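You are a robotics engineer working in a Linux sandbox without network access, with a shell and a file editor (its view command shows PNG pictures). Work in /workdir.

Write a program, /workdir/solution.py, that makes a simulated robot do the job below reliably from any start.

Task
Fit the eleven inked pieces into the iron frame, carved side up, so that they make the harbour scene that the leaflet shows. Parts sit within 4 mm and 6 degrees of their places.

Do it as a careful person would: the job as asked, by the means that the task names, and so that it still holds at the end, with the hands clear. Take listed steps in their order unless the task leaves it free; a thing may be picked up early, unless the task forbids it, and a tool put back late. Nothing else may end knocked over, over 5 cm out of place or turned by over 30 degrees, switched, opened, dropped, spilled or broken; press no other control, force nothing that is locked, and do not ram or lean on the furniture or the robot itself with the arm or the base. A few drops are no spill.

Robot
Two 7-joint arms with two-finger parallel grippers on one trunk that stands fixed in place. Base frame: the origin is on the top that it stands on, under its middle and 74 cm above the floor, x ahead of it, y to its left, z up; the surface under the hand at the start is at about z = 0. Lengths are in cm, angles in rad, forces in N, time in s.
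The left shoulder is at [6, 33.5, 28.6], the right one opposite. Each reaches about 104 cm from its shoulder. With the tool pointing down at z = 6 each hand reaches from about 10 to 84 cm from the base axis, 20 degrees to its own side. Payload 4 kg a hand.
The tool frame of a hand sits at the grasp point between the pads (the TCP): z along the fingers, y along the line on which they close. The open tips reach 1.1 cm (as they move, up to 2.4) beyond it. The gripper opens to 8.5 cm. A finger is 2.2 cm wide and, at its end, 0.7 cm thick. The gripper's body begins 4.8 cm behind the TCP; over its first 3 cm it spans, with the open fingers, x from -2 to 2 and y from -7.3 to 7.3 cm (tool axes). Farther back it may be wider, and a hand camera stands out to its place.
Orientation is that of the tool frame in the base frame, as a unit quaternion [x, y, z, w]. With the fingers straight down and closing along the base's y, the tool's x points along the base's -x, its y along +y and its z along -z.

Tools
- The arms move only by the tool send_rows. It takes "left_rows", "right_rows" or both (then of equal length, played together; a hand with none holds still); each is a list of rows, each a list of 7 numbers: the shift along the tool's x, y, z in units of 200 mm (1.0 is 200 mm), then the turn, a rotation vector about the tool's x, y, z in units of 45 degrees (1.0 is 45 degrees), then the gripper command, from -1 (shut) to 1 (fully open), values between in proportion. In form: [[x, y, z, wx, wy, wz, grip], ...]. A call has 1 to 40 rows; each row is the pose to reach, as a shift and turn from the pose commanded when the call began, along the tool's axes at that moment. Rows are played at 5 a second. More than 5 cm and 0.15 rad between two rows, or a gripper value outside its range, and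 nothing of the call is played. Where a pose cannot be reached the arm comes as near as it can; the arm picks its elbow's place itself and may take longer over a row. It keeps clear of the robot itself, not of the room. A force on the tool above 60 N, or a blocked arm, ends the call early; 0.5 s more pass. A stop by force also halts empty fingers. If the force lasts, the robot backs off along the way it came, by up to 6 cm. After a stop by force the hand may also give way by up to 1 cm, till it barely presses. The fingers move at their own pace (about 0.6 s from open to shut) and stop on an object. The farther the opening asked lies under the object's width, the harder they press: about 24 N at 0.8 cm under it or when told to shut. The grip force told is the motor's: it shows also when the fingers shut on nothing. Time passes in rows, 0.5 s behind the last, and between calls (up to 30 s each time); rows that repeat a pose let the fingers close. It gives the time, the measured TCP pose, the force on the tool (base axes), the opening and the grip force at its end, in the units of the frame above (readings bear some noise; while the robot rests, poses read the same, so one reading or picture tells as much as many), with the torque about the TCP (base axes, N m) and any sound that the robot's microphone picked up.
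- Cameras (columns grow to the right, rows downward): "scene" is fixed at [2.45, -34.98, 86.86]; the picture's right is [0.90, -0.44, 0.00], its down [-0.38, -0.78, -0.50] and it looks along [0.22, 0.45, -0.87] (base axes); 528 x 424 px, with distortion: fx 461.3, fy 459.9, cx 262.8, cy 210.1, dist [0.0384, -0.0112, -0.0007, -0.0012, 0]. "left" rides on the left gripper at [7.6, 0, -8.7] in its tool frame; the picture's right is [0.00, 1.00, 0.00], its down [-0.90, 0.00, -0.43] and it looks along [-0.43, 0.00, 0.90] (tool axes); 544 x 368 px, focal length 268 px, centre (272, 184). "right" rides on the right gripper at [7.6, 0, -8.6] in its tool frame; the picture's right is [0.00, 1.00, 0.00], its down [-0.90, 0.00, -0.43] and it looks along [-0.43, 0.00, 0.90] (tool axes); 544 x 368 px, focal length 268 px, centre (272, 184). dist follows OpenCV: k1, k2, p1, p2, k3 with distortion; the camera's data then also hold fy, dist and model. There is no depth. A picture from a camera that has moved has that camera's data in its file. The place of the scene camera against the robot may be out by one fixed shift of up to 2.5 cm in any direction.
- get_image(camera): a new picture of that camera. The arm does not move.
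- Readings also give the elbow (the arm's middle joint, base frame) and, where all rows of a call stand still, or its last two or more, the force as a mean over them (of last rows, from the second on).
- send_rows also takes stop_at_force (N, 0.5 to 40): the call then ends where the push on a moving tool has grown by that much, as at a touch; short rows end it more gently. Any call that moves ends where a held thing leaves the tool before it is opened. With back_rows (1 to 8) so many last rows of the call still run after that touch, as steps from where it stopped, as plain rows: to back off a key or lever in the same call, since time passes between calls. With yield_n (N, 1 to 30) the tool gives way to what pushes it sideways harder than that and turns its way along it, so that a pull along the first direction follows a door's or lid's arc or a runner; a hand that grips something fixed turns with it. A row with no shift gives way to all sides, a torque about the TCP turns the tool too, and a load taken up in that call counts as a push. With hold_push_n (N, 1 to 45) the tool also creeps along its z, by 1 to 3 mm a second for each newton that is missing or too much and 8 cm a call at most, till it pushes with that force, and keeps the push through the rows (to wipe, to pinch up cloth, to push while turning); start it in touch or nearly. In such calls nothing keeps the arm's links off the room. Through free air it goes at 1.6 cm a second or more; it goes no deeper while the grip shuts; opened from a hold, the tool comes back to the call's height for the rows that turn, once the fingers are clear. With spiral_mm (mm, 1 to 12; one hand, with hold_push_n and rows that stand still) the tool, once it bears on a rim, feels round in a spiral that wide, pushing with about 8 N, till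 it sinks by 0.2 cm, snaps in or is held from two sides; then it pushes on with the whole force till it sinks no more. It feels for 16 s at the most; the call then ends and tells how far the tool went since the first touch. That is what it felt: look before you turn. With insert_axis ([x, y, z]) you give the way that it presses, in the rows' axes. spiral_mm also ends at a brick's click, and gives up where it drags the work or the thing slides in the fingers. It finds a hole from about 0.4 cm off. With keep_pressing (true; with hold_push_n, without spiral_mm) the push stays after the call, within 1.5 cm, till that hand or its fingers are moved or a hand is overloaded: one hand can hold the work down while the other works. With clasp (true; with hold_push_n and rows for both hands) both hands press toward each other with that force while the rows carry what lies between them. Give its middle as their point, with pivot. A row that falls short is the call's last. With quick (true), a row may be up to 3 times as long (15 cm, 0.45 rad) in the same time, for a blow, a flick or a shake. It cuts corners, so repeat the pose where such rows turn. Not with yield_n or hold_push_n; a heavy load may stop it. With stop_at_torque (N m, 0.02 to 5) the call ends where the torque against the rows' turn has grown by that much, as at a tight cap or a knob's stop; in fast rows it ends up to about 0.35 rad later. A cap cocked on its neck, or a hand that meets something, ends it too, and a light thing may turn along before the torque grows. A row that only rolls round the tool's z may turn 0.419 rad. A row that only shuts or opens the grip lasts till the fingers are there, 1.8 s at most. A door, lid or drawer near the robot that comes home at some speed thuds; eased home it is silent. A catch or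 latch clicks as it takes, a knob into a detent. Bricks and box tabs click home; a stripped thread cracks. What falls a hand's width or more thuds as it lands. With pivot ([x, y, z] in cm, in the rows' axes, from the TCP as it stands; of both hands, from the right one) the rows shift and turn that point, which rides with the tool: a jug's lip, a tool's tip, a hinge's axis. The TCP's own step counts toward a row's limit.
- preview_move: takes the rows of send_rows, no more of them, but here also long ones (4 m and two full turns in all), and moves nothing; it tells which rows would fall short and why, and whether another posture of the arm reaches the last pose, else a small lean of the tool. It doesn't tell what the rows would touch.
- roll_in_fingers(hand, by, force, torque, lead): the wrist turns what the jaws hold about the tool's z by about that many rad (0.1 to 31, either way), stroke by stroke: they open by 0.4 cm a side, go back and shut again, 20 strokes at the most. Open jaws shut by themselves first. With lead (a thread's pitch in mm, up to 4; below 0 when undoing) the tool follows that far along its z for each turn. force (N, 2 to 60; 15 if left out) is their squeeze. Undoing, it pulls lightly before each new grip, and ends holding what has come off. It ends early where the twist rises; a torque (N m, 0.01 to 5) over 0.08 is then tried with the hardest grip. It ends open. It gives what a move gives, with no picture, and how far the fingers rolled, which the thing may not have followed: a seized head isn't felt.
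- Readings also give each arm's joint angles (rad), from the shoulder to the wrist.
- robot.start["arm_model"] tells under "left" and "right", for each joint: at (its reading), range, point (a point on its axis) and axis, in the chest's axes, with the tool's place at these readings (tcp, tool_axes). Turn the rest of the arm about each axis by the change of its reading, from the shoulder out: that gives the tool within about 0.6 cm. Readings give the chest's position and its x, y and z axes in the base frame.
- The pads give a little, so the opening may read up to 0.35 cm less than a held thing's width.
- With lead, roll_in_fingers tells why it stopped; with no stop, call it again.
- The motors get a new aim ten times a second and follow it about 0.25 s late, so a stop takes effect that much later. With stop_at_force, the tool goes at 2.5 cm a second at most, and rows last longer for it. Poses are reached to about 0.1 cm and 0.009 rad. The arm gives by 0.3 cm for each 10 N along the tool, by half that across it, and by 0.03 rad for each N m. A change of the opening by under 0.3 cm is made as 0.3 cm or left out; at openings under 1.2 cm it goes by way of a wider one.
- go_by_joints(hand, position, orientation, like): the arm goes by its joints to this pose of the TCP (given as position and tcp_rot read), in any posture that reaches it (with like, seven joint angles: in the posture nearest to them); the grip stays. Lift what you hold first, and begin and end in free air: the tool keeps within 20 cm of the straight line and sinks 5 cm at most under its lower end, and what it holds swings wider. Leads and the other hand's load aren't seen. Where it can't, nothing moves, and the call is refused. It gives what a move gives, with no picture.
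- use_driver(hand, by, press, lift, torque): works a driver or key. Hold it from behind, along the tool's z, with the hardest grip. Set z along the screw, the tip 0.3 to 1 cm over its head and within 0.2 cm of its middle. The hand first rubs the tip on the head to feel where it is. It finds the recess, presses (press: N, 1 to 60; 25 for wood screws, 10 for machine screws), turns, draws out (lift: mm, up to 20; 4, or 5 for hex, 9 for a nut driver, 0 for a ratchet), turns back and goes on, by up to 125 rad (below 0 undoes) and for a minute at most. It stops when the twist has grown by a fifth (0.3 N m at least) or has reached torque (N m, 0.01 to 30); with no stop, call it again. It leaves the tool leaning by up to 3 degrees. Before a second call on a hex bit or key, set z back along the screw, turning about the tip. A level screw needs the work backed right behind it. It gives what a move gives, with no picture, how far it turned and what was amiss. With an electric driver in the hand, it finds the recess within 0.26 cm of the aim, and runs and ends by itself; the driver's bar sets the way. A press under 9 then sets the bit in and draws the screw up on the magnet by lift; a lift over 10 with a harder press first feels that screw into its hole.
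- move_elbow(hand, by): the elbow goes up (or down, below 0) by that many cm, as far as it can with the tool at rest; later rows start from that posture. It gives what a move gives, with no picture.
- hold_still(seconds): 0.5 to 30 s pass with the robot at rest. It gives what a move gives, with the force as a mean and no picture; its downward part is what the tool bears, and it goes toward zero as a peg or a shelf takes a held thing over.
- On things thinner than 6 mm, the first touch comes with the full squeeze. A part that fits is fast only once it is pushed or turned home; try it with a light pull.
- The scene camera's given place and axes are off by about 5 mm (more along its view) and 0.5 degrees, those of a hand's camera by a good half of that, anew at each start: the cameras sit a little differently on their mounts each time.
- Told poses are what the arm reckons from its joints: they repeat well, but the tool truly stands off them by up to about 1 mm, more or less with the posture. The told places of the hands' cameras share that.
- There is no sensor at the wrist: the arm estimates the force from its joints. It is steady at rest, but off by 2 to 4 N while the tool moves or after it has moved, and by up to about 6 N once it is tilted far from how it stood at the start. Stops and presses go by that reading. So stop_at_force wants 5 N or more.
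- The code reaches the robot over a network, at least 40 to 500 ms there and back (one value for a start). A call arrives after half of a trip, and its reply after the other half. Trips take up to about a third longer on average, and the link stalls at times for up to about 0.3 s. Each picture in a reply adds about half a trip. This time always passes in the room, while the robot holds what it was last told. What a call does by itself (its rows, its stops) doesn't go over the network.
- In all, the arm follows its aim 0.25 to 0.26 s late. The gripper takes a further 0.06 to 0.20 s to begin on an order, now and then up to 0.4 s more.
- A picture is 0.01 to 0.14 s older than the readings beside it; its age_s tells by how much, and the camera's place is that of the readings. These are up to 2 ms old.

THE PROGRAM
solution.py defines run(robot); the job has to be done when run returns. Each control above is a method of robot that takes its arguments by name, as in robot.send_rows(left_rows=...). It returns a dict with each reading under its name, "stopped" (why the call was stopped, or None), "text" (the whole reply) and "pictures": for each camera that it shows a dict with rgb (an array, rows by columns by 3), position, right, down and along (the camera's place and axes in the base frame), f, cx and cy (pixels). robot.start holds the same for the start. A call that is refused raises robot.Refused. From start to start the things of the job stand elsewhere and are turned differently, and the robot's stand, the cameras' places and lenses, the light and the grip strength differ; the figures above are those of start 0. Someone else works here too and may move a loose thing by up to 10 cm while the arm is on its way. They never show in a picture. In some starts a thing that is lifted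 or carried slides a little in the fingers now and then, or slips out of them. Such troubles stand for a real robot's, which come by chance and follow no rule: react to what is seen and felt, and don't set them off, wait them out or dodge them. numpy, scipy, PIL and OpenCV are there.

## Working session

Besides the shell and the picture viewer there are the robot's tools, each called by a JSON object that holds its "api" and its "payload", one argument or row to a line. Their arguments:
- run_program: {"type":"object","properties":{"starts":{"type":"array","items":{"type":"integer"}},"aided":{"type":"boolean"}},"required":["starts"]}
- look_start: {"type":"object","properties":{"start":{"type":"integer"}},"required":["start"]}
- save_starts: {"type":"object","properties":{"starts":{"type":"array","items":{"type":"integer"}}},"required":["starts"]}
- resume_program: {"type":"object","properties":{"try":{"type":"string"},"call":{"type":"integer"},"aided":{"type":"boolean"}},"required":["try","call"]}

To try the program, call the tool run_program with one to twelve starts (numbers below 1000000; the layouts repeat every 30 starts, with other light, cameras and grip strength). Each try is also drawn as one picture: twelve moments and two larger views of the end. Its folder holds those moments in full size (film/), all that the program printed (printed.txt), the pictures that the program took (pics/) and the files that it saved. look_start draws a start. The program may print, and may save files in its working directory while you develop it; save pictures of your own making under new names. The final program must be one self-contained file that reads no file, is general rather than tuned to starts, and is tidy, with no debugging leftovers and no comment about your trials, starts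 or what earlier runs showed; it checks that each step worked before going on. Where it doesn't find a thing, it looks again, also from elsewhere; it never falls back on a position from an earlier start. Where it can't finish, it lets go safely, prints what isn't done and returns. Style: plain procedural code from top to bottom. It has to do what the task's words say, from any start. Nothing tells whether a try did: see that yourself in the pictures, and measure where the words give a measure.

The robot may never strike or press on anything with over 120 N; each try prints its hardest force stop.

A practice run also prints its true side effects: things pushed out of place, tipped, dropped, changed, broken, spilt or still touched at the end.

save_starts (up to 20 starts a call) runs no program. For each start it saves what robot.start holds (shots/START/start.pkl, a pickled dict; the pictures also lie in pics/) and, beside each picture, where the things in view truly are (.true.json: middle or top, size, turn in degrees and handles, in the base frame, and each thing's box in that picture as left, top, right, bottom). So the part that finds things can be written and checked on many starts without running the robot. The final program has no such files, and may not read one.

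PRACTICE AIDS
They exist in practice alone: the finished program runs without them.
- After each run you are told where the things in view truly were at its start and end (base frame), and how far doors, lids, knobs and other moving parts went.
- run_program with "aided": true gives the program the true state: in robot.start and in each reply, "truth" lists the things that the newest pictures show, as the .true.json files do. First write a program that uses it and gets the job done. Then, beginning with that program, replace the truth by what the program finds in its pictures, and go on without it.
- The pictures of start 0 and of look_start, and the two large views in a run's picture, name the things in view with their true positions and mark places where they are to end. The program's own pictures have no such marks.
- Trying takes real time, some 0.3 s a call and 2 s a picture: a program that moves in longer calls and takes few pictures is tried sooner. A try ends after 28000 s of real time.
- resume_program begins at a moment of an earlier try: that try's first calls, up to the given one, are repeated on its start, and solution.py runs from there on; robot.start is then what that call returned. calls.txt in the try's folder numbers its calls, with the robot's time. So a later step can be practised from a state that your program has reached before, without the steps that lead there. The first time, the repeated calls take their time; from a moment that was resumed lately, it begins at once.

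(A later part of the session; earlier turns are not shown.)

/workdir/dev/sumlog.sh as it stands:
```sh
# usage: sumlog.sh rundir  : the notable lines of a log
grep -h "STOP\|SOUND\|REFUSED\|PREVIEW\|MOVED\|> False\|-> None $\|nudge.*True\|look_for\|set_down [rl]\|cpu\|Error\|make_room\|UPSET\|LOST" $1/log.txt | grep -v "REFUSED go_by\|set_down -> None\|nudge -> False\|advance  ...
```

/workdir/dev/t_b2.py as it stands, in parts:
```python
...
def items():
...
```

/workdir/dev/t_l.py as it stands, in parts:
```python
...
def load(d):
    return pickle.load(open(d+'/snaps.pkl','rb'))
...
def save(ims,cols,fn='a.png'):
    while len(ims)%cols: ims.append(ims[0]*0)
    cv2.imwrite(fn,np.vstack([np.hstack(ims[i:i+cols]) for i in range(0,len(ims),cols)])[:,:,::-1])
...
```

{"api": "run_program", "payload": {
  "starts": [41,42,44,45,46,47,51,52,53,57,59,40],
  "aided": false
}}

```text
start 41: the program ran to its end; ended at 613 s after 245 calls; force stops 0; side effects: none; picture: runs/016_start41/film.png
truly, at the start (base frame, cm): iron frame middle [26.2, 9.6, 1.6], turned -89.0 degrees; reed piece middle [48.5, 1.1, 2.0], turned 132.0 degrees; wave piece middle [52.7, 45.7, 1.1], turned 48.0 degrees; fish piece middle [28.2, -21.3, 2.0], turned 29.0 degrees; pebble piece middle [43.5, 15.1, 2.0], turned 51.0 degrees; hill piece middle [25.4, 35.5, 2.0], turned 129.0 degrees; boat piece middle [41.9, -23.8, 2.0], turned 0.0 degrees; tower piece middle [47.0, 25.5, 2.0], turned -98.0 degrees; cloud piece middle [39.7, -9.1, 2.0], turned 137.0 degrees; gull piece middle [28.0, 25.5, 2.0], turned -100.0 degrees; sun piece middle [12.3, -3.0, 1.1], turned 154.0 degrees; ray piece middle [38.5, 44.0, 1.7], turned -11.0 degrees; puzzle block leaflet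 middle [63.8, 12.6, 13.3], turned -91.0 degrees; puzzle work board middle [37.5, 9.0, 0.5], turned -90.0 degrees; yellow t-shirt middle [47.2, -39.7, 3.5], its own corners (two of the hem, then the upper outer ends) [[39.5, -40.4, 0.5], [46.7, -39.5, 0.6], [52.3, -49.8, 0.5], [41.8, -32.2, 0.5]], the middle of its top edge [55.8, -42.1, 0.9], 21% lying open; washing tub middle [47.0, -41.0, 4.3], turned -90.0 degrees
truly, at the end (base frame, cm): iron frame middle [26.2, 9.6, 1.6], turned -88.0 degrees; reed piece middle [21.9, 15.6, 2.4], turned -89.0 degrees; wave piece middle [21.9, 11.7, 2.4], turned -88.0 degrees; fish piece middle [22.1, 7.4, 2.4], turned -88.0 degrees; pebble piece middle [22.2, 3.4, 2.4], turned -88.0 degrees; hill piece middle [26.1, 15.0, 2.4], turned -89.0 degrees; boat piece middle [26.2, 9.6, 2.4], turned -88.0 degrees; tower piece middle [26.4, 4.3, 2.4], turned -88.0 degrees; cloud piece middle [30.3, 15.8, 2.4], turned -88.0 degrees; gull piece middle [30.4, 12.0, 2.4], turned -89.0 degrees; sun piece middle [30.5, 7.5, 2.4], turned -89.0 degrees; ray piece middle [30.6, 3.7, 2.4], turned -88.0 degrees; yellow t-shirt middle [47.2, -39.7, 3.5], its own corners (two of the hem, then the upper outer ends) [[39.5, -40.4, 0.5], [46.7, -39.5, 0.6], [52.3, -49.8, 0.5], [41.8, -32.2, 0.5]], the middle of its top edge [55.8, -42.1, 0.9], 21% lying open; washing tub middle [47.0, -41.0, 4.3], turned -90.0 degrees; puzzle work board middle [37.5, 9.0, 0.5], turned -90.0 degrees
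All pieces are in place.

start 42: the program ran to its end; ended at 697 s after 288 calls; force stops 0; side effects: none; picture: runs/016_start42/film.png
truly, at the start (base frame, cm): iron frame middle [35.0, 14.0, 1.6], turned -90.0 degrees; reed piece middle [36.5, -4.9, 2.0], turned -37.0 degrees; wave piece middle [49.9, 46.6, 2.0], turned -168.0 degrees; fish piece middle [15.4, -13.8, 1.1], turned -168.0 degrees; pebble piece middle [41.9, 35.0, 2.0], turned 169.0 degrees; hill piece middle [24.7, 38.6, 2.0], turned -22.0 degrees; boat piece middle [42.5, -18.5, 2.0], turned 9.0 degrees; tower piece middle [48.5, 10.0, 2.0], turned -36.0 degrees; cloud piece middle [47.5, 2.0, 2.0], turned -146.0 degrees; gull piece middle [22.8, 24.0, 1.8], turned -91.0 degrees; sun piece middle [21.0, -3.4, 1.5], turned 148.0 degrees; ray piece middle [33.8, 49.5, 1.7], turned 126.0 degrees; puzzle block leaflet middle [63.8, 14.0, 13.3], turned -90.0 degrees; puzzle work board middle [37.5, 14.0, 0.5], turned -90.0 degrees; yellow t-shirt middle [47.2, -34.7, 3.5], its own corners (two of the hem, then the upper outer ends) [[39.5, -35.4, 0.5], [46.7, -34.5, 0.6], [52.3, -44.8, 0.5], [41.8, -27.2, 0.5]], the middle of its top edge [55.8, -37.1, 0.9], 21% lying open; washing tub middle [47.0, -36.0, 4.3], turned -90.0 degrees
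truly, at the end (base frame, cm): iron frame middle [35.0, 14.0, 1.6], turned -90.0 degrees; reed piece middle [30.9, 20.1, 2.4], turned -90.0 degrees; wave piece middle [30.8, 16.3, 2.4], turned -90.0 degrees; fish piece middle [30.8, 12.1, 2.4], turned -90.0 degrees; pebble piece middle [30.9, 8.1, 2.4], turned -90.0 degrees; hill piece middle [35.0, 19.5, 2.4], turned -90.0 degrees; boat piece middle [35.0, 14.1, 2.4], turned -90.0 degrees; tower piece middle [35.1, 8.7, 2.4], turned -91.0 degrees; cloud piece middle [39.2, 20.1, 2.4], turned -90.0 degrees; gull piece middle [39.3, 16.3, 2.4], turned -90.0 degrees; sun piece middle [39.3, 11.8, 2.4], turned -90.0 degrees; ray piece middle [39.2, 8.0, 2.4], turned -90.0 degrees; yellow t-shirt middle [47.2, -34.7, 3.5], its own corners (two of the hem, then the upper outer ends) [[39.5, -35.4, 0.5], [46.7, -34.5, 0.6], [52.3, -44.8, 0.5], [41.8, -27.2, 0.5]], the middle of its top edge [55.8, -37.1, 0.9], 21% lying open; washing tub middle [47.0, -36.0, 4.3], turned -90.0 degrees; puzzle work board middle [37.5, 14.0, 0.5], turned -90.0 degrees
All pieces are in place.

start 44: the program ran to its end; ended at 573 s after 260 calls; force stops 0; side effects: none; picture: runs/016_start44/film.png
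truly, at the start (base frame, cm): iron frame middle [35.0, 4.0, 1.6], turned -90.0 degrees; reed piece middle [37.5, -12.5, 2.0], turned -82.0 degrees; wave piece middle [47.2, 38.0, 2.0], turned -3.0 degrees; fish piece middle [21.9, -21.4, 1.6], turned -130.0 degrees; pebble piece middle [37.5, 20.5, 2.0], turned -102.0 degrees; hill piece middle [23.2, 28.3, 1.9], turned 18.0 degrees; boat piece middle [44.2, -22.1, 2.0], turned -106.0 degrees; tower piece middle [48.6, 3.2, 2.0], turned -33.0 degrees; cloud piece middle [47.0, -12.5, 2.0], turned -6.0 degrees; gull piece middle [16.3, 13.8, 1.1], turned 123.0 degrees; sun piece middle [21.7, -12.8, 1.6], turned 60.0 degrees; ray piece middle [51.9, 30.2, 1.9], turned 38.0 degrees; puzzle work board middle [37.5, 4.0, 0.5], turned -90.0 degrees; puzzle block leaflet middle [63.8, 4.0, 13.3], turned -90.0 degrees; yellow t-shirt middle [47.3, -44.7, 3.5], its own corners (two of the hem, then the upper outer ends) [[39.5, -45.4, 0.5], [46.7, -44.4, 0.6], [52.4, -54.8, 0.5], [41.9, -37.1, 0.5]], the middle of its top edge [55.8, -47.1, 0.9], 21% lying open; washing tub middle [47.0, -46.0, 4.3], turned -90.0 degrees
truly, at the end (base frame, cm): iron frame middle [35.0, 4.0, 1.6], turned -90.0 degrees; reed piece middle [30.9, 10.0, 2.4], turned -90.0 degrees; wave piece middle [30.9, 6.2, 2.4], turned -90.0 degrees; fish piece middle [30.9, 2.0, 2.4], turned -90.0 degrees; pebble piece middle [30.8, -2.1, 2.4], turned -89.0 degrees; hill piece middle [35.1, 9.3, 2.4], turned -90.0 degrees; boat piece middle [35.1, 4.0, 2.4], turned -90.0 degrees; tower piece middle [35.0, -1.4, 2.4], turned -90.0 degrees; cloud piece middle [39.2, 10.1, 2.4], turned -90.0 degrees; gull piece middle [39.3, 6.2, 2.4], turned -90.0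 degrees; sun piece middle [39.3, 1.8, 2.4], turned -90.0 degrees; ray piece middle [39.3, -2.1, 2.4], turned -90.0 degrees; yellow t-shirt middle [47.3, -44.7, 3.5], its own corners (two of the hem, then the upper outer ends) [[39.5, -45.4, 0.5], [46.7, -44.4, 0.6], [52.4, -54.8, 0.5], [41.9, -37.1, 0.5]], the middle of its top edge [55.8, -47.1, 0.9], 21% lying open; washing tub middle [47.0, -46.0, 4.3], turned -90.0 degrees
All pieces are in place.

start 45: the program ran to its end; ended at 584 s after 244 calls; force stops 0; side effects: none; picture: runs/016_start45/film.png
truly, at the start (base frame, cm): iron frame middle [35.0, 4.0, 1.6], turned -90.0 degrees; reed piece middle [37.5, -12.5, 2.0], turned -82.0 degrees; wave piece middle [40.8, 39.6, 1.6], turned 82.0 degrees; fish piece middle [21.1, -30.2, 1.5], turned -11.0 degrees; pebble piece middle [49.0, 15.2, 2.0], turned -107.0 degrees; hill piece middle [28.0, 31.0, 2.0], turned 6.0 degrees; boat piece middle [45.7, -25.3, 2.0], turned -36.0 degrees; tower piece middle [48.0, 26.3, 2.0], turned -23.0 degrees; cloud piece middle [47.0, -15.6, 2.0], turned 106.0 degrees; gull piece middle [16.2, 21.3, 1.1], turned 11.0 degrees; sun piece middle [36.0, -22.5, 2.0], turned 139.0 degrees; ray piece middle [21.4, 9.8, 1.5], turned -82.0 degrees; puzzle work board middle [37.5, 4.0, 0.5], turned -90.0 degrees; puzzle block leaflet middle [64.0, 3.0, 13.3], turned -89.0 degrees; yellow t-shirt middle [47.3, -44.7, 3.5], its own corners (two of the hem, then the upper outer ends) [[39.5, -45.4, 0.5], [46.7, -44.4, 0.6], [52.4, -54.8, 0.5], [41.9, -37.1, 0.5]], the middle of its top edge [55.8, -47.1, 0.9], 21% lying open; washing tub middle [47.0, -46.0, 4.3], turned -90.0 degrees
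truly, at the end (base frame, cm): iron frame middle [35.0, 4.0, 1.6], turned -90.0 degrees; reed piece middle [30.8, 10.0, 2.4], turned -90.0 degrees; wave piece middle [30.8, 6.2, 2.4], turned -90.0 degrees; fish piece middle [30.9, 1.9, 2.4], turned -90.0 degrees; pebble piece middle [30.8, -2.0, 2.4], turned -91.0 degrees; hill piece middle [35.0, 9.4, 2.4], turned -90.0 degrees; boat piece middle [35.0, 4.0, 2.4], turned -90.0 degrees; tower piece middle [35.0, -1.4, 2.4], turned -90.0 degrees; cloud piece middle [39.2, 10.1, 2.4], turned -90.0 degrees; gull piece middle [39.2, 6.3, 2.4], turned -90.0 degrees; sun piece middle [39.3, 1.9, 2.4], turned -90.0 degrees; ray piece middle [39.2, -2.0, 2.4], turned -90.0 degrees; yellow t-shirt middle [47.3, -44.7, 3.5], its own corners (two of the hem, then the upper outer ends) [[39.5, -45.4, 0.5], [46.7, -44.4, 0.6], [52.4, -54.8, 0.5], [41.9, -37.1, 0.5]], the middle of its top edge [55.8, -47.1, 0.9], 21% lying open; washing tub middle [47.0, -46.0, 4.3], turned -90.0 degrees
All pieces are in place.

start 46: the program ran to its end; ended at 549 s after 243 calls; force stops 0; side effects: none; picture: runs/016_start46/film.png
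truly, at the start (base frame, cm): iron frame middle [30.9, 8.9, 1.6], turned -27.0 degrees; reed piece middle [37.5, -7.5, 2.0], turned -82.0 degrees; wave piece middle [49.3, 39.8, 2.0], turned 84.0 degrees; fish piece middle [13.2, -21.2, 1.1], turned -58.0 degrees; pebble piece middle [39.8, 28.0, 2.0], turned -41.0 degrees; hill piece middle [24.8, 35.9, 2.0], turned -11.0 degrees; boat piece middle [43.6, -18.6, 2.0], turned -120.0 degrees; tower piece middle [48.3, 21.2, 2.0], turned -48.0 degrees; cloud piece middle [48.4, -0.6, 2.0], turned 5.0 degrees; gull piece middle [31.0, 25.2, 2.0], turned -94.0 degrees; sun piece middle [13.5, -7.4, 1.1], turned 122.0 degrees; ray piece middle [36.0, 39.1, 2.0], turned -144.0 degrees; yellow t-shirt middle [47.3, -39.7, 3.5], its own corners (two of the hem, then the upper outer ends) [[39.5, -40.4, 0.5], [46.7, -39.4, 0.6], [52.3, -49.8, 0.5], [41.9, -32.1, 0.5]], the middle of its top edge [55.8, -42.1, 0.9], 21% lying open; washing tub middle [47.0, -41.0, 4.3], turned -90.0 degrees; puzzle block leaflet middle [63.8, 9.0, 13.3], turned -90.0 degrees; puzzle work board middle [37.5, 9.0, 0.5], turned -90.0 degrees
truly, at the end (base frame, cm): iron frame middle [30.9, 8.9, 1.6], turned -27.0 degrees; reed piece middle [23.6, 8.0, 2.4], turned -27.0 degrees; wave piece middle [27.0, 6.3, 2.4], turned -27.0 degrees; fish piece middle [30.8, 4.3, 2.4], turned -27.0 degrees; pebble piece middle [34.4, 2.4, 2.4], turned -26.0 degrees; hill piece middle [26.1, 11.5, 2.4], turned -27.0 degrees; boat piece middle [30.8, 9.0, 2.4], turned -28.0 degrees; tower piece middle [35.7, 6.5, 2.4], turned -27.0 degrees; cloud piece middle [27.4, 15.4, 2.4], turned -27.0 degrees; gull piece middle [30.8, 13.7, 2.4], turned -27.0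 degrees; sun piece middle [34.8, 11.6, 2.4], turned -27.0 degrees; ray piece middle [38.2, 9.9, 2.4], turned -27.0 degrees; yellow t-shirt middle [47.3, -39.7, 3.5], its own corners (two of the hem, then the upper outer ends) [[39.5, -40.4, 0.5], [46.7, -39.4, 0.6], [52.3, -49.8, 0.5], [41.9, -32.1, 0.5]], the middle of its top edge [55.8, -42.1, 0.9], 21% lying open; washing tub middle [47.0, -41.0, 4.3], turned -90.0 degrees; puzzle work board middle [37.5, 9.0, 0.5], turned -90.0 degrees
All pieces are in place.

start 47: the program ran to its end; ended at 713 s after 345 calls; force stops 0; side effects: none; picture: runs/016_start47/film.png
truly, at the start (base frame, cm): iron frame middle [35.0, 9.0, 1.6], turned -90.0 degrees; reed piece middle [37.5, -7.5, 2.0], turned -82.0 degrees; wave piece middle [48.0, 42.5, 2.0], turned -7.0 degrees; fish piece middle [28.0, -26.1, 1.6], turned 81.0 degrees; pebble piece middle [37.5, 25.5, 2.0], turned -102.0 degrees; hill piece middle [28.0, 36.0, 2.0], turned 6.0 degrees; boat piece middle [45.4, -18.3, 2.0], turned -165.0 degrees; tower piece middle [47.6, 26.8, 2.0], turned 85.0 degrees; cloud piece middle [47.0, -7.5, 2.0], turned -6.0 degrees; gull piece middle [22.1, 25.5, 1.6], turned 79.0 degrees; sun piece middle [21.4, 12.7, 1.5], turned 174.0 degrees; ray piece middle [38.8, 43.7, 1.8], turned 97.0 degrees; puzzle work board middle [37.5, 9.0, 0.5], turned -90.0 degrees; puzzle block leaflet middle [63.6, 10.6, 13.3], turned -92.0 degrees; yellow t-shirt middle [47.3, -39.7, 3.5], its own corners (two of the hem, then the upper outer ends) [[39.5, -40.4, 0.5], [46.7, -39.4, 0.6], [52.3, -49.8, 0.5], [41.9, -32.1, 0.5]], the middle of its top edge [55.8, -42.1, 0.9], 21% lying open; washing tub middle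 [47.0, -41.0, 4.3], turned -90.0 degrees
truly, at the end (base frame, cm): iron frame middle [35.0, 9.0, 1.6], turned -90.0 degrees; reed piece middle [30.8, 15.0, 2.4], turned -90.0 degrees; wave piece middle [30.8, 11.2, 2.4], turned -90.0 degrees; fish piece middle [30.9, 6.9, 2.4], turned -90.0 degrees; pebble piece middle [30.8, 2.9, 2.4], turned -90.0 degrees; hill piece middle [35.0, 14.5, 2.4], turned -90.0 degrees; boat piece middle [35.1, 9.1, 2.4], turned -89.0 degrees; tower piece middle [35.0, 3.6, 2.4], turned -91.0 degrees; cloud piece middle [39.2, 15.1, 2.4], turned -90.0 degrees; gull piece middle [39.3, 11.3, 2.4], turned -90.0 degrees; sun piece middle [39.2, 7.0, 2.4], turned -90.0 degrees; ray piece middle [39.2, 3.0, 2.4], turned -91.0 degrees; yellow t-shirt middle [47.3, -39.7, 3.5], its own corners (two of the hem, then the upper outer ends) [[39.5, -40.4, 0.5], [46.7, -39.4, 0.6], [52.3, -49.8, 0.5], [41.9, -32.1, 0.5]], the middle of its top edge [55.8, -42.1, 0.9], 21% lying open; washing tub middle [47.0, -41.0, 4.3], turned -90.0 degrees; puzzle work board middle [37.5, 9.0, 0.5], turned -90.0 degrees
All pieces are in place.

start 51: the program ran to its end; ended at 726 s after 322 calls; force stops 0; side effects: none; picture: runs/016_start51/film.png
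truly, at the start (base frame, cm): iron frame middle [19.6, 7.9, 1.6], turned -92.0 degrees; reed piece middle [37.9, 1.6, 2.0], turned 64.0 degrees; wave piece middle [33.0, 45.9, 1.4], turned -41.0 degrees; fish piece middle [20.1, -19.8, 2.0], turned -62.0 degrees; pebble piece middle [34.2, 12.6, 2.0], turned -138.0 degrees; hill piece middle [27.8, 35.0, 2.0], turned -128.0 degrees; boat piece middle [38.7, -18.0, 2.0], turned -165.0 degrees; tower piece middle [42.8, 17.5, 2.0], turned -42.0 degrees; cloud piece middle [42.0, -7.5, 2.0], turned -6.0 degrees; gull piece middle [17.5, 22.7, 1.7], turned 59.0 degrees; sun piece middle [10.5, -7.8, 1.1], turned 128.0 degrees; ray piece middle [44.3, 37.8, 2.0], turned -96.0 degrees; puzzle block leaflet middle [58.3, 6.0, 13.3], turned -91.0 degrees; puzzle work board middle [32.5, 9.0, 0.5], turned -90.0 degrees; yellow t-shirt middle [42.3, -39.7, 3.5], its own corners (two of the hem, then the upper outer ends) [[34.5, -40.4, 0.5], [41.7, -39.4, 0.6], [47.3, -49.8, 0.5], [36.9, -32.1, 0.5]], the middle of its top edge [50.8, -42.1, 0.9], 21% lying open; washing tub middle [42.0, -41.0, 4.3], turned -90.0 degrees
truly, at the end (base frame, cm): iron frame middle [19.6, 7.9, 1.6], turned -92.0 degrees; reed piece middle [15.8, 14.2, 2.4], turned -92.0 degrees; wave piece middle [15.6, 10.4, 2.4], turned -93.0 degrees; fish piece middle [15.4, 6.1, 2.4], turned -92.0 degrees; pebble piece middle [15.2, 2.1, 2.4], turned -92.0 degrees; hill piece middle [19.9, 13.4, 2.4], turned -92.0 degrees; boat piece middle [19.6, 8.0, 2.4], turned -92.0 degrees; tower piece middle [19.4, 2.7, 2.4], turned -92.0 degrees; cloud piece middle [24.0, 13.8, 2.4], turned -93.0 degrees; gull piece middle [23.9, 10.0, 2.4], turned -93.0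 degrees; sun piece middle [23.7, 5.6, 2.4], turned -93.0 degrees; ray piece middle [23.6, 1.8, 2.4], turned -92.0 degrees; yellow t-shirt middle [42.3, -39.7, 3.5], its own corners (two of the hem, then the upper outer ends) [[34.5, -40.4, 0.5], [41.7, -39.4, 0.6], [47.3, -49.8, 0.5], [36.9, -32.1, 0.5]], the middle of its top edge [50.8, -42.1, 0.9], 21% lying open; washing tub middle [42.0, -41.0, 4.3], turned -90.0 degrees; puzzle work board middle [32.5, 9.0, 0.5], turned -90.0 degrees
All pieces are in place.

start 52: the program ran to its end; ended at 566 s after 241 calls; force stops 0; side effects: none; picture: runs/016_start52/film.png
truly, at the start (base frame, cm): iron frame middle [35.0, 9.0, 1.6], turned -90.0 degrees; reed piece middle [37.5, -7.5, 2.0], turned -82.0 degrees; wave piece middle [46.6, 44.7, 1.6], turned -91.0 degrees; fish piece middle [26.5, -27.4, 1.5], turned 61.0 degrees; pebble piece middle [49.1, 15.4, 2.0], turned -50.0 degrees; hill piece middle [23.3, 35.0, 2.0], turned -161.0 degrees; boat piece middle [44.1, -22.8, 2.0], turned 74.0 degrees; tower piece middle [49.0, 27.7, 2.0], turned 41.0 degrees; cloud piece middle [48.7, -9.5, 2.0], turned -3.0 degrees; gull piece middle [25.4, 24.7, 2.0], turned 48.0 degrees; sun piece middle [18.8, -3.5, 1.1], turned 8.0 degrees; ray piece middle [35.6, 45.8, 1.1], turned -17.0 degrees; puzzle work board middle [37.5, 9.0, 0.5], turned -90.0 degrees; puzzle block leaflet middle [64.1, 10.3, 13.3], turned -91.0 degrees; yellow t-shirt middle [47.3, -39.7, 3.5], its own corners (two of the hem, then the upper outer ends) [[39.5, -40.4, 0.5], [46.7, -39.4, 0.6], [52.3, -49.8, 0.5], [41.9, -32.1, 0.5]], the middle of its top edge [55.8, -42.1, 0.9], 21% lying open; washing tub middle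 [47.0, -41.0, 4.3], turned -90.0 degrees
truly, at the end (base frame, cm): iron frame middle [35.0, 9.0, 1.6], turned -90.0 degrees; reed piece middle [30.9, 15.0, 2.4], turned -90.0 degrees; wave piece middle [30.8, 11.3, 2.4], turned -90.0 degrees; fish piece middle [30.8, 7.0, 2.4], turned -90.0 degrees; pebble piece middle [30.9, 3.1, 2.4], turned -90.0 degrees; hill piece middle [35.0, 14.4, 2.4], turned -90.0 degrees; boat piece middle [35.0, 9.0, 2.4], turned -90.0 degrees; tower piece middle [35.1, 3.7, 2.4], turned -90.0 degrees; cloud piece middle [39.2, 15.1, 2.4], turned -90.0 degrees; gull piece middle [39.2, 11.2, 2.4], turned -90.0 degrees; sun piece middle [39.3, 6.8, 2.4], turned -90.0 degrees; ray piece middle [39.2, 2.9, 2.4], turned -90.0 degrees; yellow t-shirt middle [47.3, -39.7, 3.5], its own corners (two of the hem, then the upper outer ends) [[39.5, -40.4, 0.5], [46.7, -39.4, 0.6], [52.3, -49.8, 0.5], [41.9, -32.1, 0.5]], the middle of its top edge [55.8, -42.1, 0.9], 21% lying open; washing tub middle [47.0, -41.0, 4.3], turned -90.0 degrees; puzzle work board middle [37.5, 9.0, 0.5], turned -90.0 degrees
All pieces are in place.

start 53: the program ran to its end; ended at 734 s after 262 calls; force stops 0; side effects: none; picture: runs/016_start53/film.png
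truly, at the start (base frame, cm): iron frame middle [30.0, 9.0, 1.6], turned -90.0 degrees; reed piece middle [32.5, -7.5, 2.0], turned -82.0 degrees; wave piece middle [34.3, 45.9, 1.1], turned 101.0 degrees; fish piece middle [20.3, -17.3, 2.0], turned -144.0 degrees; pebble piece middle [32.5, 25.5, 2.0], turned -102.0 degrees; hill piece middle [22.5, 33.0, 2.0], turned -115.0 degrees; boat piece middle [33.4, -23.2, 2.0], turned -8.0 degrees; tower piece middle [42.0, 27.1, 2.0], turned -52.0 degrees; cloud piece middle [41.9, -13.6, 2.0], turned 153.0 degrees; gull piece middle [13.6, 26.3, 1.1], turned 111.0 degrees; sun piece middle [17.2, -6.1, 1.6], turned 118.0 degrees; ray piece middle [32.5, 36.0, 2.0], turned -78.0 degrees; puzzle block leaflet middle [59.5, 10.7, 13.3], turned -89.0 degrees; yellow t-shirt middle [42.3, -39.7, 3.5], its own corners (two of the hem, then the upper outer ends) [[34.5, -40.4, 0.5], [41.7, -39.4, 0.6], [47.3, -49.8, 0.5], [36.9, -32.1, 0.5]], the middle of its top edge [50.8, -42.1, 0.9], 21% lying open; washing tub middle [42.0, -41.0, 4.3], turned -90.0 degrees; puzzle work board middle [32.5, 9.0, 0.5], turned -90.0 degrees
truly, at the end (base frame, cm): iron frame middle [30.0, 9.0, 1.6], turned -90.0 degrees; reed piece middle [25.9, 15.0, 2.4], turned -90.0 degrees; wave piece middle [25.8, 11.2, 2.4], turned -90.0 degrees; fish piece middle [25.9, 7.0, 2.4], turned -90.0 degrees; pebble piece middle [25.8, 3.0, 2.4], turned -89.0 degrees; hill piece middle [30.0, 14.4, 2.4], turned -90.0 degrees; boat piece middle [30.0, 9.1, 2.4], turned -90.0 degrees; tower piece middle [30.0, 3.7, 2.4], turned -90.0 degrees; cloud piece middle [34.2, 15.1, 2.4], turned -90.0 degrees; gull piece middle [34.2, 11.3, 2.4], turned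 -90.0 degrees; sun piece middle [34.2, 6.9, 2.4], turned -90.0 degrees; ray piece middle [34.2, 3.2, 2.4], turned -90.0 degrees; yellow t-shirt middle [42.3, -39.7, 3.5], its own corners (two of the hem, then the upper outer ends) [[34.5, -40.4, 0.5], [41.7, -39.4, 0.6], [47.3, -49.8, 0.5], [36.9, -32.1, 0.5]], the middle of its top edge [50.8, -42.1, 0.9], 21% lying open; washing tub middle [42.0, -41.0, 4.3], turned -90.0 degrees; puzzle work board middle [32.5, 9.0, 0.5], turned -90.0 degrees; puzzle block leaflet middle [59.5, 10.7, 13.3], turned -89.0 degrees
All pieces are in place.

start 57: the program ran to its end; ended at 589 s after 246 calls; force stops 0; side effects: none; picture: runs/016_start57/film.png
truly, at the start (base frame, cm): iron frame middle [35.0, 4.0, 1.6], turned -90.0 degrees; reed piece middle [43.1, -15.2, 2.0], turned 103.0 degrees; wave piece middle [49.6, 35.7, 2.0], turned 103.0 degrees; fish piece middle [17.0, -26.5, 1.1], turned -61.0 degrees; pebble piece middle [37.5, 20.5, 2.0], turned -102.0 degrees; hill piece middle [25.5, 28.9, 2.0], turned -56.0 degrees; boat piece middle [44.0, -23.8, 2.0], turned -2.0 degrees; tower piece middle [48.8, 13.9, 2.0], turned -9.0 degrees; cloud piece middle [47.2, -0.2, 2.0], turned 121.0 degrees; gull piece middle [17.3, 20.6, 1.1], turned 80.0 degrees; sun piece middle [20.2, -4.6, 1.1], turned -18.0 degrees; ray piece middle [39.9, 34.2, 2.0], turned 147.0 degrees; yellow t-shirt middle [47.2, -44.7, 3.5], its own corners (two of the hem, then the upper outer ends) [[39.5, -45.4, 0.5], [46.7, -44.5, 0.6], [52.3, -54.8, 0.5], [41.8, -37.2, 0.5]], the middle of its top edge [55.8, -47.1, 0.9], 21% lying open; washing tub middle [47.0, -46.0, 4.3], turned -90.0 degrees; puzzle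 block leaflet middle [64.1, 3.1, 13.3], turned -88.0 degrees; puzzle work board middle [37.5, 4.0, 0.5], turned -90.0 degrees
truly, at the end (base frame, cm): iron frame middle [35.0, 4.0, 1.6], turned -90.0 degrees; reed piece middle [30.9, 9.9, 2.4], turned -90.0 degrees; wave piece middle [30.8, 6.1, 2.4], turned -90.0 degrees; fish piece middle [30.9, 1.9, 2.4], turned -90.0 degrees; pebble piece middle [30.7, -2.1, 2.4], turned -90.0 degrees; hill piece middle [35.1, 9.4, 2.4], turned -90.0 degrees; boat piece middle [35.1, 4.0, 2.4], turned -90.0 degrees; tower piece middle [35.0, -1.4, 2.4], turned -91.0 degrees; gull piece middle [39.2, 6.2, 2.4], turned -90.0 degrees; sun piece middle [39.2, 1.8, 2.4], turned -90.0 degrees; ray piece middle [39.2, -1.9, 2.4], turned -90.0 degrees; yellow t-shirt middle [47.2, -44.7, 3.5], its own corners (two of the hem, then the upper outer ends) [[39.5, -45.4, 0.5], [46.7, -44.5, 0.6], [52.3, -54.8, 0.5], [41.8, -37.2, 0.5]], the middle of its top edge [55.8, -47.1, 0.9], 21% lying open; washing tub middle [47.0, -46.0, 4.3], turned -90.0 degrees
All pieces are in place.

start 59: the program ran to its end; ended at 550 s after 237 calls; force stops 0; side effects: none; picture: runs/016_start59/film.png
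truly, at the start (base frame, cm): iron frame middle [32.5, 1.3, 1.6], turned -2.0 degrees; reed piece middle [35.6, -12.6, 2.0], turned -145.0 degrees; wave piece middle [46.7, 35.8, 1.1], turned -157.0 degrees; pebble piece middle [49.2, -8.2, 2.0], turned 169.0 degrees; hill piece middle [28.0, 26.0, 2.0], turned 6.0 degrees; boat piece middle [43.8, -31.8, 2.0], turned -132.0 degrees; tower piece middle [48.7, 6.4, 2.0], turned 21.0 degrees; cloud piece middle [46.7, -23.0, 2.0], turned -137.0 degrees; gull piece middle [24.1, 16.7, 2.0], turned -94.0 degrees; sun piece middle [35.1, -23.8, 2.0], turned 25.0 degrees; ray piece middle [37.6, 36.4, 1.1], turned -60.0 degrees; yellow t-shirt middle [47.3, -49.7, 3.5], its own corners (two of the hem, then the upper outer ends) [[39.5, -50.4, 0.5], [46.7, -49.4, 0.6], [52.4, -59.8, 0.5], [41.9, -42.1, 0.5]], the middle of its top edge [55.8, -52.1, 0.9], 21% lying open; washing tub middle [47.0, -51.0, 4.3], turned -90.0 degrees; puzzle work board middle [37.5, -1.0, 0.5], turned -90.0 degrees; puzzle block leaflet middle [64.6, 0.4, 13.3], turned -91.0 degrees
truly, at the end (base frame, cm): iron frame middle [32.5, 1.3, 1.6], turned -2.0 degrees; reed piece middle [26.2, -2.6, 2.4], turned -2.0 degrees; wave piece middle [30.0, -2.9, 2.4], turned -2.0 degrees; fish piece middle [34.2, -3.0, 2.4], turned -2.0 degrees; pebble piece middle [38.5, -3.1, 2.4], turned -2.0 degrees; hill piece middle [27.0, 1.5, 2.4], turned -2.0 degrees; boat piece middle [32.4, 1.3, 2.4], turned -2.0 degrees; tower piece middle [37.8, 1.1, 2.4], turned -3.0 degrees; cloud piece middle [26.6, 5.7, 2.4], turned -2.0 degrees; gull piece middle [30.4, 5.6, 2.4], turned -2.0 degrees; sun piece middle [34.8, 5.5, 2.4], turned -2.0 degrees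; ray piece middle [38.7, 5.3, 2.4], turned -2.0 degrees; yellow t-shirt middle [47.3, -49.7, 3.5], its own corners (two of the hem, then the upper outer ends) [[39.5, -50.4, 0.5], [46.7, -49.4, 0.6], [52.4, -59.8, 0.5], [41.9, -42.1, 0.5]], the middle of its top edge [55.8, -52.1, 0.9], 21% lying open; washing tub middle [47.0, -51.0, 4.3], turned -90.0 degrees; puzzle work board middle [37.5, -1.0, 0.5], turned -90.0 degrees
All pieces are in place.

start 40: the program ran to its end; ended at 616 s after 268 calls; force stops 0; side effects: none; picture: runs/016_start40/film.png
truly, at the start (base frame, cm): iron frame middle [35.0, 9.0, 1.6], turned -90.0 degrees; reed piece middle [37.5, -7.5, 2.0], turned -82.0 degrees; wave piece middle [50.0, 35.9, 2.0], turned -89.0 degrees; fish piece middle [24.5, -17.1, 2.0], turned 161.0 degrees; pebble piece middle [37.8, 24.3, 2.0], turned -1.0 degrees; hill piece middle [28.0, 36.0, 2.0], turned 6.0 degrees; boat piece middle [43.5, -23.5, 2.0], turned 3.0 degrees; tower piece middle [47.0, 25.5, 2.0], turned -98.0 degrees; cloud piece middle [48.0, -0.4, 2.0], turned 36.0 degrees; gull piece middle [24.8, 26.4, 2.0], turned 177.0 degrees; sun piece middle [15.1, -3.4, 1.1], turned 41.0 degrees; ray piece middle [50.7, 45.4, 1.1], turned 64.0 degrees; puzzle block leaflet middle [64.6, 5.8, 13.3], turned -91.0 degrees; puzzle work board middle [37.5, 9.0, 0.5], turned -90.0 degrees; yellow t-shirt middle [47.2, -39.7, 3.5], its own corners (two of the hem, then the upper outer ends) [[39.5, -40.4, 0.5], [46.7, -39.5, 0.6], [52.3, -49.8, 0.5], [41.8, -32.2, 0.5]], the middle of its top edge [55.8, -42.1, 0.9], 21% lying open; washing tub middle [47.0, -41.0, 4.3], turned -90.0 degrees
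truly, at the end (base frame, cm): iron frame middle [35.0, 9.0, 1.6], turned -90.0 degrees; reed piece middle [30.9, 15.0, 2.4], turned -89.0 degrees; wave piece middle [30.8, 11.2, 2.4], turned -90.0 degrees; fish piece middle [30.8, 7.0, 2.4], turned -90.0 degrees; pebble piece middle [30.8, 2.9, 2.4], turned -90.0 degrees; hill piece middle [35.0, 14.4, 2.4], turned -89.0 degrees; boat piece middle [35.0, 9.0, 2.4], turned -90.0 degrees; tower piece middle [35.0, 3.6, 2.4], turned -90.0 degrees; cloud piece middle [39.2, 15.1, 2.4], turned -90.0 degrees; gull piece middle [39.2, 11.2, 2.4], turned -90.0 degrees; sun piece middle [39.2, 6.7, 2.4], turned -90.0 degrees; ray piece middle [39.2, 2.9, 2.4], turned -90.0 degrees; yellow t-shirt middle [47.2, -39.7, 3.5], its own corners (two of the hem, then the upper outer ends) [[39.5, -40.4, 0.5], [46.7, -39.5, 0.6], [52.3, -49.8, 0.5], [41.8, -32.2, 0.5]], the middle of its top edge [55.8, -42.1, 0.9], 21% lying open; washing tub middle [47.0, -41.0, 4.3], turned -90.0 degrees; puzzle work board middle [37.5, 9.0, 0.5], turned -90.0 degrees
All pieces are in place.
```

```bash
cd /workdir; cp solution.py dev/sol_016.py; python - <<'E'
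import json,glob
out=[]
for s in range(30):
    for f in glob.glob(f'shots/{s}/pics/*.true.json')+glob.glob(f'shots/{s}/*.true.json'):
        d=json.load(open(f)); d=d if isinstance(d,list) else d.get('things',d)
        fr=[t for t in d if t['name']=='iron frame']
        if fr: out.append((s,fr[0]['yaw'])); break
print(out); print({k:v for k,v in fr[0].items()})
E
for s in 41 42 44 45 46 47 51 52 53 57 59 40; do echo == $s $(grep -c "left the tool" runs/016_start$s/log.txt) drops; sh dev/sumlog.sh runs/016_start$s 100 | grep -v "left the tool\|glide\|look_around\|check_scene\|cpu\|travel.*(\|pick -> None\|place -> F" | head -14; done; ls runs/016_start57/pics | tail -3
```

```text
[(0, -90.0), (1, -90.0), (2, -90.0), (3, 1.0), (4, -90.0), (5, -90.0), (6, -90.0), (7, -4.0), (8, -90.0), (9, 163.0), (10, -90.0), (11, -89.0), (12, -90.0), (13, -90.0), (14, -90.0), (15, -90.0), (16, -27.0), (17, -90.0), (18, -90.0), (19, -90.0), (20, -90.0), (21, -92.0), (22, -90.0), (23, -90.0), (24, -90.0), (25, 95.0), (26, -24.0), (27, -90.0), (28, -90.0), (29, -2.0)]
{'name': 'iron frame', 'centre': [32.5, 1.3, 1.6], 'size': [19.7, 15.5, 1.3], 'yaw': -2.0, 'tilt': 0, 'foot_top_z': [0.9, 2.2], 'box': [225, 201, 297, 244]}
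== 41 0 drops
 385.1 set_down right boat <-0.01 -0.00 0.65 h90.2 s-0.1>
== 42 0 drops
 3.0 STOP call 2 go_by_joints stopped (left hand): the arm was blocked (forearm on something outside
 5.2 travel left <35.00 0.00 26.00 h-90.0 s0.0> -> False 
 5.2 STOP call 3 go_by_joints stopped (left hand): the arm was blocked; the commanded pose is now th
 6.7 travel left <29.00 14.00 26.00 h-90.0 s0.0> -> False 
 6.7 STOP call 4 go_by_joints stopped (left hand): the arm was blocked; the commanded pose is now th
 8.2 travel left <35.00 28.00 26.00 h-90.0 s0.0> -> False 
 268.0 set_down right gull <0.10 -0.01 1.17 h179.9 s-12.1>
 386.9 set_down left hill <0.10 -0.01 1.21 h-0.1 s-24.2>
 447.7 set_down right boat <0.01 0.04 0.64 h90.1 s-0.2>
 615.9 MOVED boat <34.56 14.18 3.40 h-91.1 s0.0> <34.96 14.13 3.40 h-90.1 s0.0> None
== 44 0 drops
 307.2 set_down left ray <-0.17 0.03 1.10 h-0.1 s-24.0>
 366.6 set_down right hill <0.19 0.01 1.09 h0.1 s-12.2>
== 45 0 drops
 496.4 set_down left fish <0.00 0.00 1.16 h0.2 s-12.2>
== 46 1 drops
== 47 1 drops
 220.6 set_down right gull <-0.09 -0.04 1.12 h179.9 s-11.9>
 261.7 STOP call 109 send_rows stopped in row 33 (right hand): the force on the tool changed by as m
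 273.4 travel right <20.89 25.18 8.61 h77.8 s-0.0> -> False 
 273.4 travel right <20.89 25.18 8.86 h77.8 s-0.0> -> False 
 273.4 travel right <20.89 25.18 8.61 h-102.2 s-0.0> -> False 
 273.4 travel right <20.89 25.18 8.86 h-102.2 s-0.0> -> False 
 273.4 travel right <20.89 25.18 8.61 h77.8 s-0.0> -> False 
 273.4 travel right <20.89 25.18 8.61 h-102.2 s-0.0> -> False 
 298.2 set_down right gull <0.01 -0.05 1.01 h91.3 s-0.1>
 420.7 set_down left hill <0.14 -0.03 1.12 h0.0 s-12.0>
 604.6 set_down left fish <0.10 0.01 1.27 h179.9 s-36.2>
== 51 1 drops
 207.4 MOVED boat <38.82 -18.00 2.87 h-165.6 s5.8> <38.65 -18.03 3.00 h-165.8 s0.0> None
 251.3 set_down right gull <0.02 0.01 1.14 h-0.0 s-12.0>
 260.4 STOP call 78 send_rows stopped in row 25 (right hand): the force on the tool changed by as mu
 287.3 set_down right gull <-0.04 0.05 1.13 h-88.7 s-12.1>
 465.4 set_down right hill <-0.17 -0.01 1.06 h-179.9 s-11.9>
 598.0 set_down left wave <-0.05 0.01 0.99 h0.0 s-0.2>
== 52 0 drops
 449.9 review wave LOST None
 449.9 look_for wave
 453.9 MOVED wave None <52.16 48.69 2.10 h-84.6 s0.0> None
 453.9 look_for -> True 
== 53 0 drops
 287.7 set_down right gull <-0.02 0.03 1.16 h-179.9 s-11.9>
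 476.0 set_down right boat <0.03 -0.03 0.66 h90.1 s-0.3>
== 57 0 drops
 505.5 set_down left fish <0.13 -0.02 1.27 h-0.1 s-23.8>
== 59 0 drops
 234.0 MOVED gull <23.72 17.66 2.10 h-94.1 s0.0> <24.12 16.87 3.00 h-94.3 s0.0> None
== 40 0 drops
 339.0 set_down left hill <0.16 -0.02 1.12 h0.3 s-11.9>
 399.3 set_down right boat <-0.02 -0.03 0.65 h90.0 s-0.3>
 602.1 nudge -> True 
275_right.png
278_right.json
278_right.png
```

View /workdir/runs/016_start57/film.png

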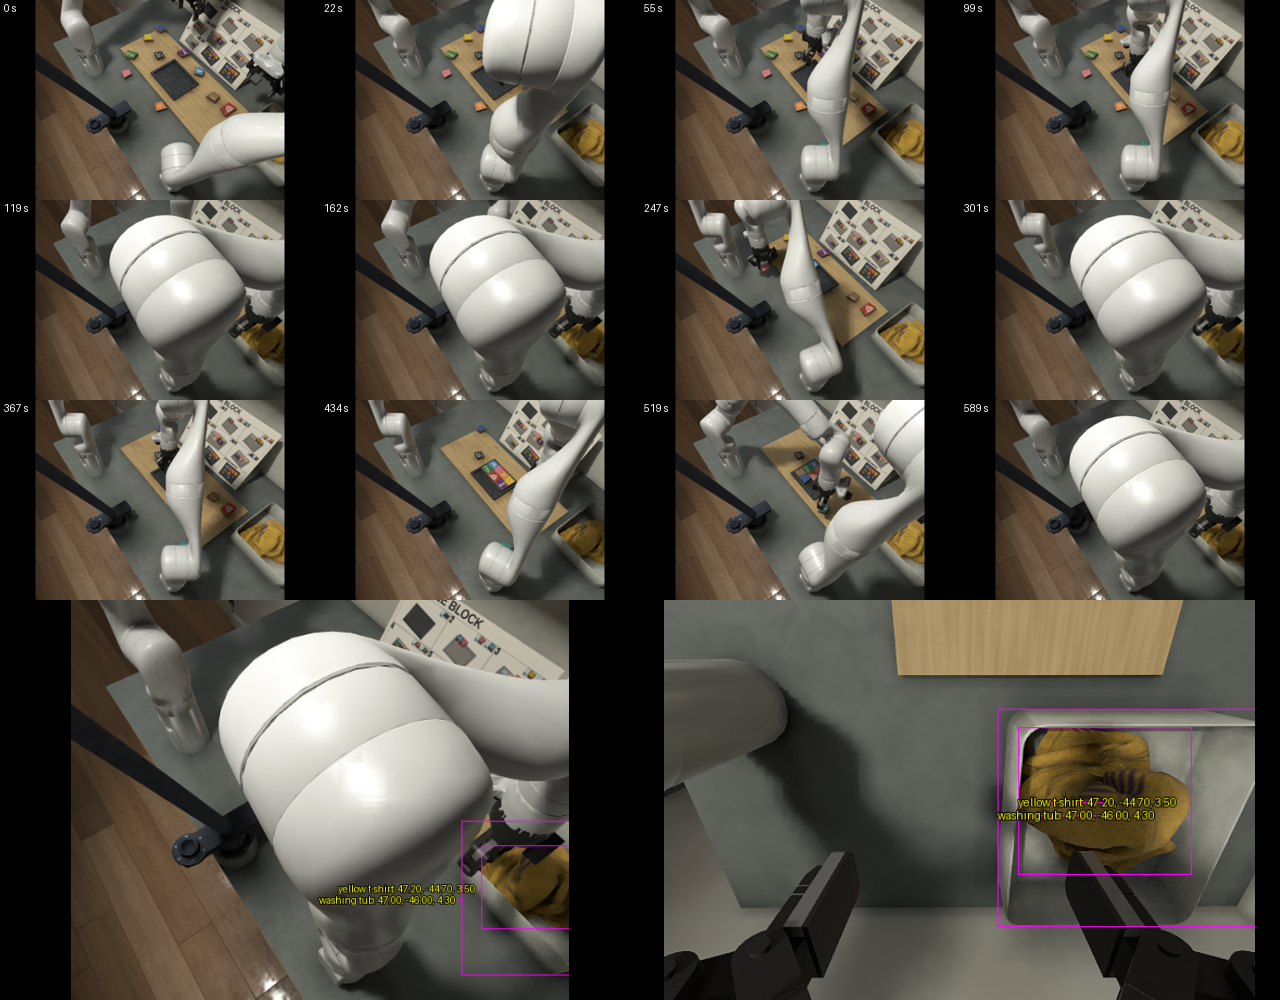

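```bash
cd /workdir; head -12 runs/016_start42/log.txt | cut -c1-420; python - <<'E'
import pickle
from PIL import Image
S=pickle.load(open('runs/016_start57/snaps.pkl','rb'))
Image.fromarray(S[-1]['pic']['rgb']).save('dev/a.png')
S=pickle.load(open('runs/016_start42/snaps.pkl','rb'))
for s in S[:2]:
    r=s['read']; print({k:r[k] for k in r if 'joint' in k or 'position' in k or 'elbow' in k or k=='t' or 'rot' in k})
E
```

```text
   0.0  survey
   3.0    STOP call 2 go_by_joints stopped (left hand): the arm was blocked (forearm on something outside); the commanded pose is now the measured one
   5.2    travel left <35.00 0.00 26.00 h-90.0 s0.0> -> False 
   5.2    STOP call 3 go_by_joints stopped (left hand): the arm was blocked; the commanded pose is now the measured one
   6.7    travel left <29.00 14.00 26.00 h-90.0 s0.0> -> False 
   6.7    STOP call 4 go_by_joints stopped (left hand): the arm was blocked; the commanded pose is now the measured one
   8.2    travel left <35.00 28.00 26.00 h-90.0 s0.0> -> False 
  15.4    #6 picture 0 left
  19.8    #8 picture 1 right
  22.2    #10 picture 2 right
  25.1    #12 picture 3 right
  27.9    #14 picture 4 right
{'t': 15.4, 'left_position': [32.01, 41.99, 26.03], 'left_tcp_rot': [0.708, -0.707, 0.001, -0.001], 'left_joint angles': [-0.169, -0.024, 0.166, 2.046, 0.003, 1.119, 1.902], 'left_elbow': [5.01, 33.4, 70.62], 'right_position': [30.02, -36.02, 26.03], 'right_tcp_rot': [0.707, 0.708, 0.001, 0.001], 'right_joint angles': [-0.119, -0.103, 0.01, 2.115, 0.002, 1.124, 1.702], 'right_elbow': [1.6, -33.01, 70.39], 'chest position': [-0.01, 0.01, 28.58]}
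{'t': 19.8, 'left_position': [32.01, 41.99, 26.03], 'left_tcp_rot': [0.708, -0.707, 0.001, -0.001], 'left_joint angles': [-0.169, -0.024, 0.166, 2.046, 0.003, 1.119, 1.902], 'left_elbow': [5.01, 33.4, 70.62], 'right_position': [34.97, 0.04, 25.94], 'right_tcp_rot': [0.706, 0.708, 0.001, 0.002], 'right_joint angles': [0.805, 0.354, -0.065, 1.58, 0.028, 1.208, 0.698], 'right_elbow': [16.51, -22.89, 68.1], 'chest position': [-0.01, 0.01, 28.58]}
```

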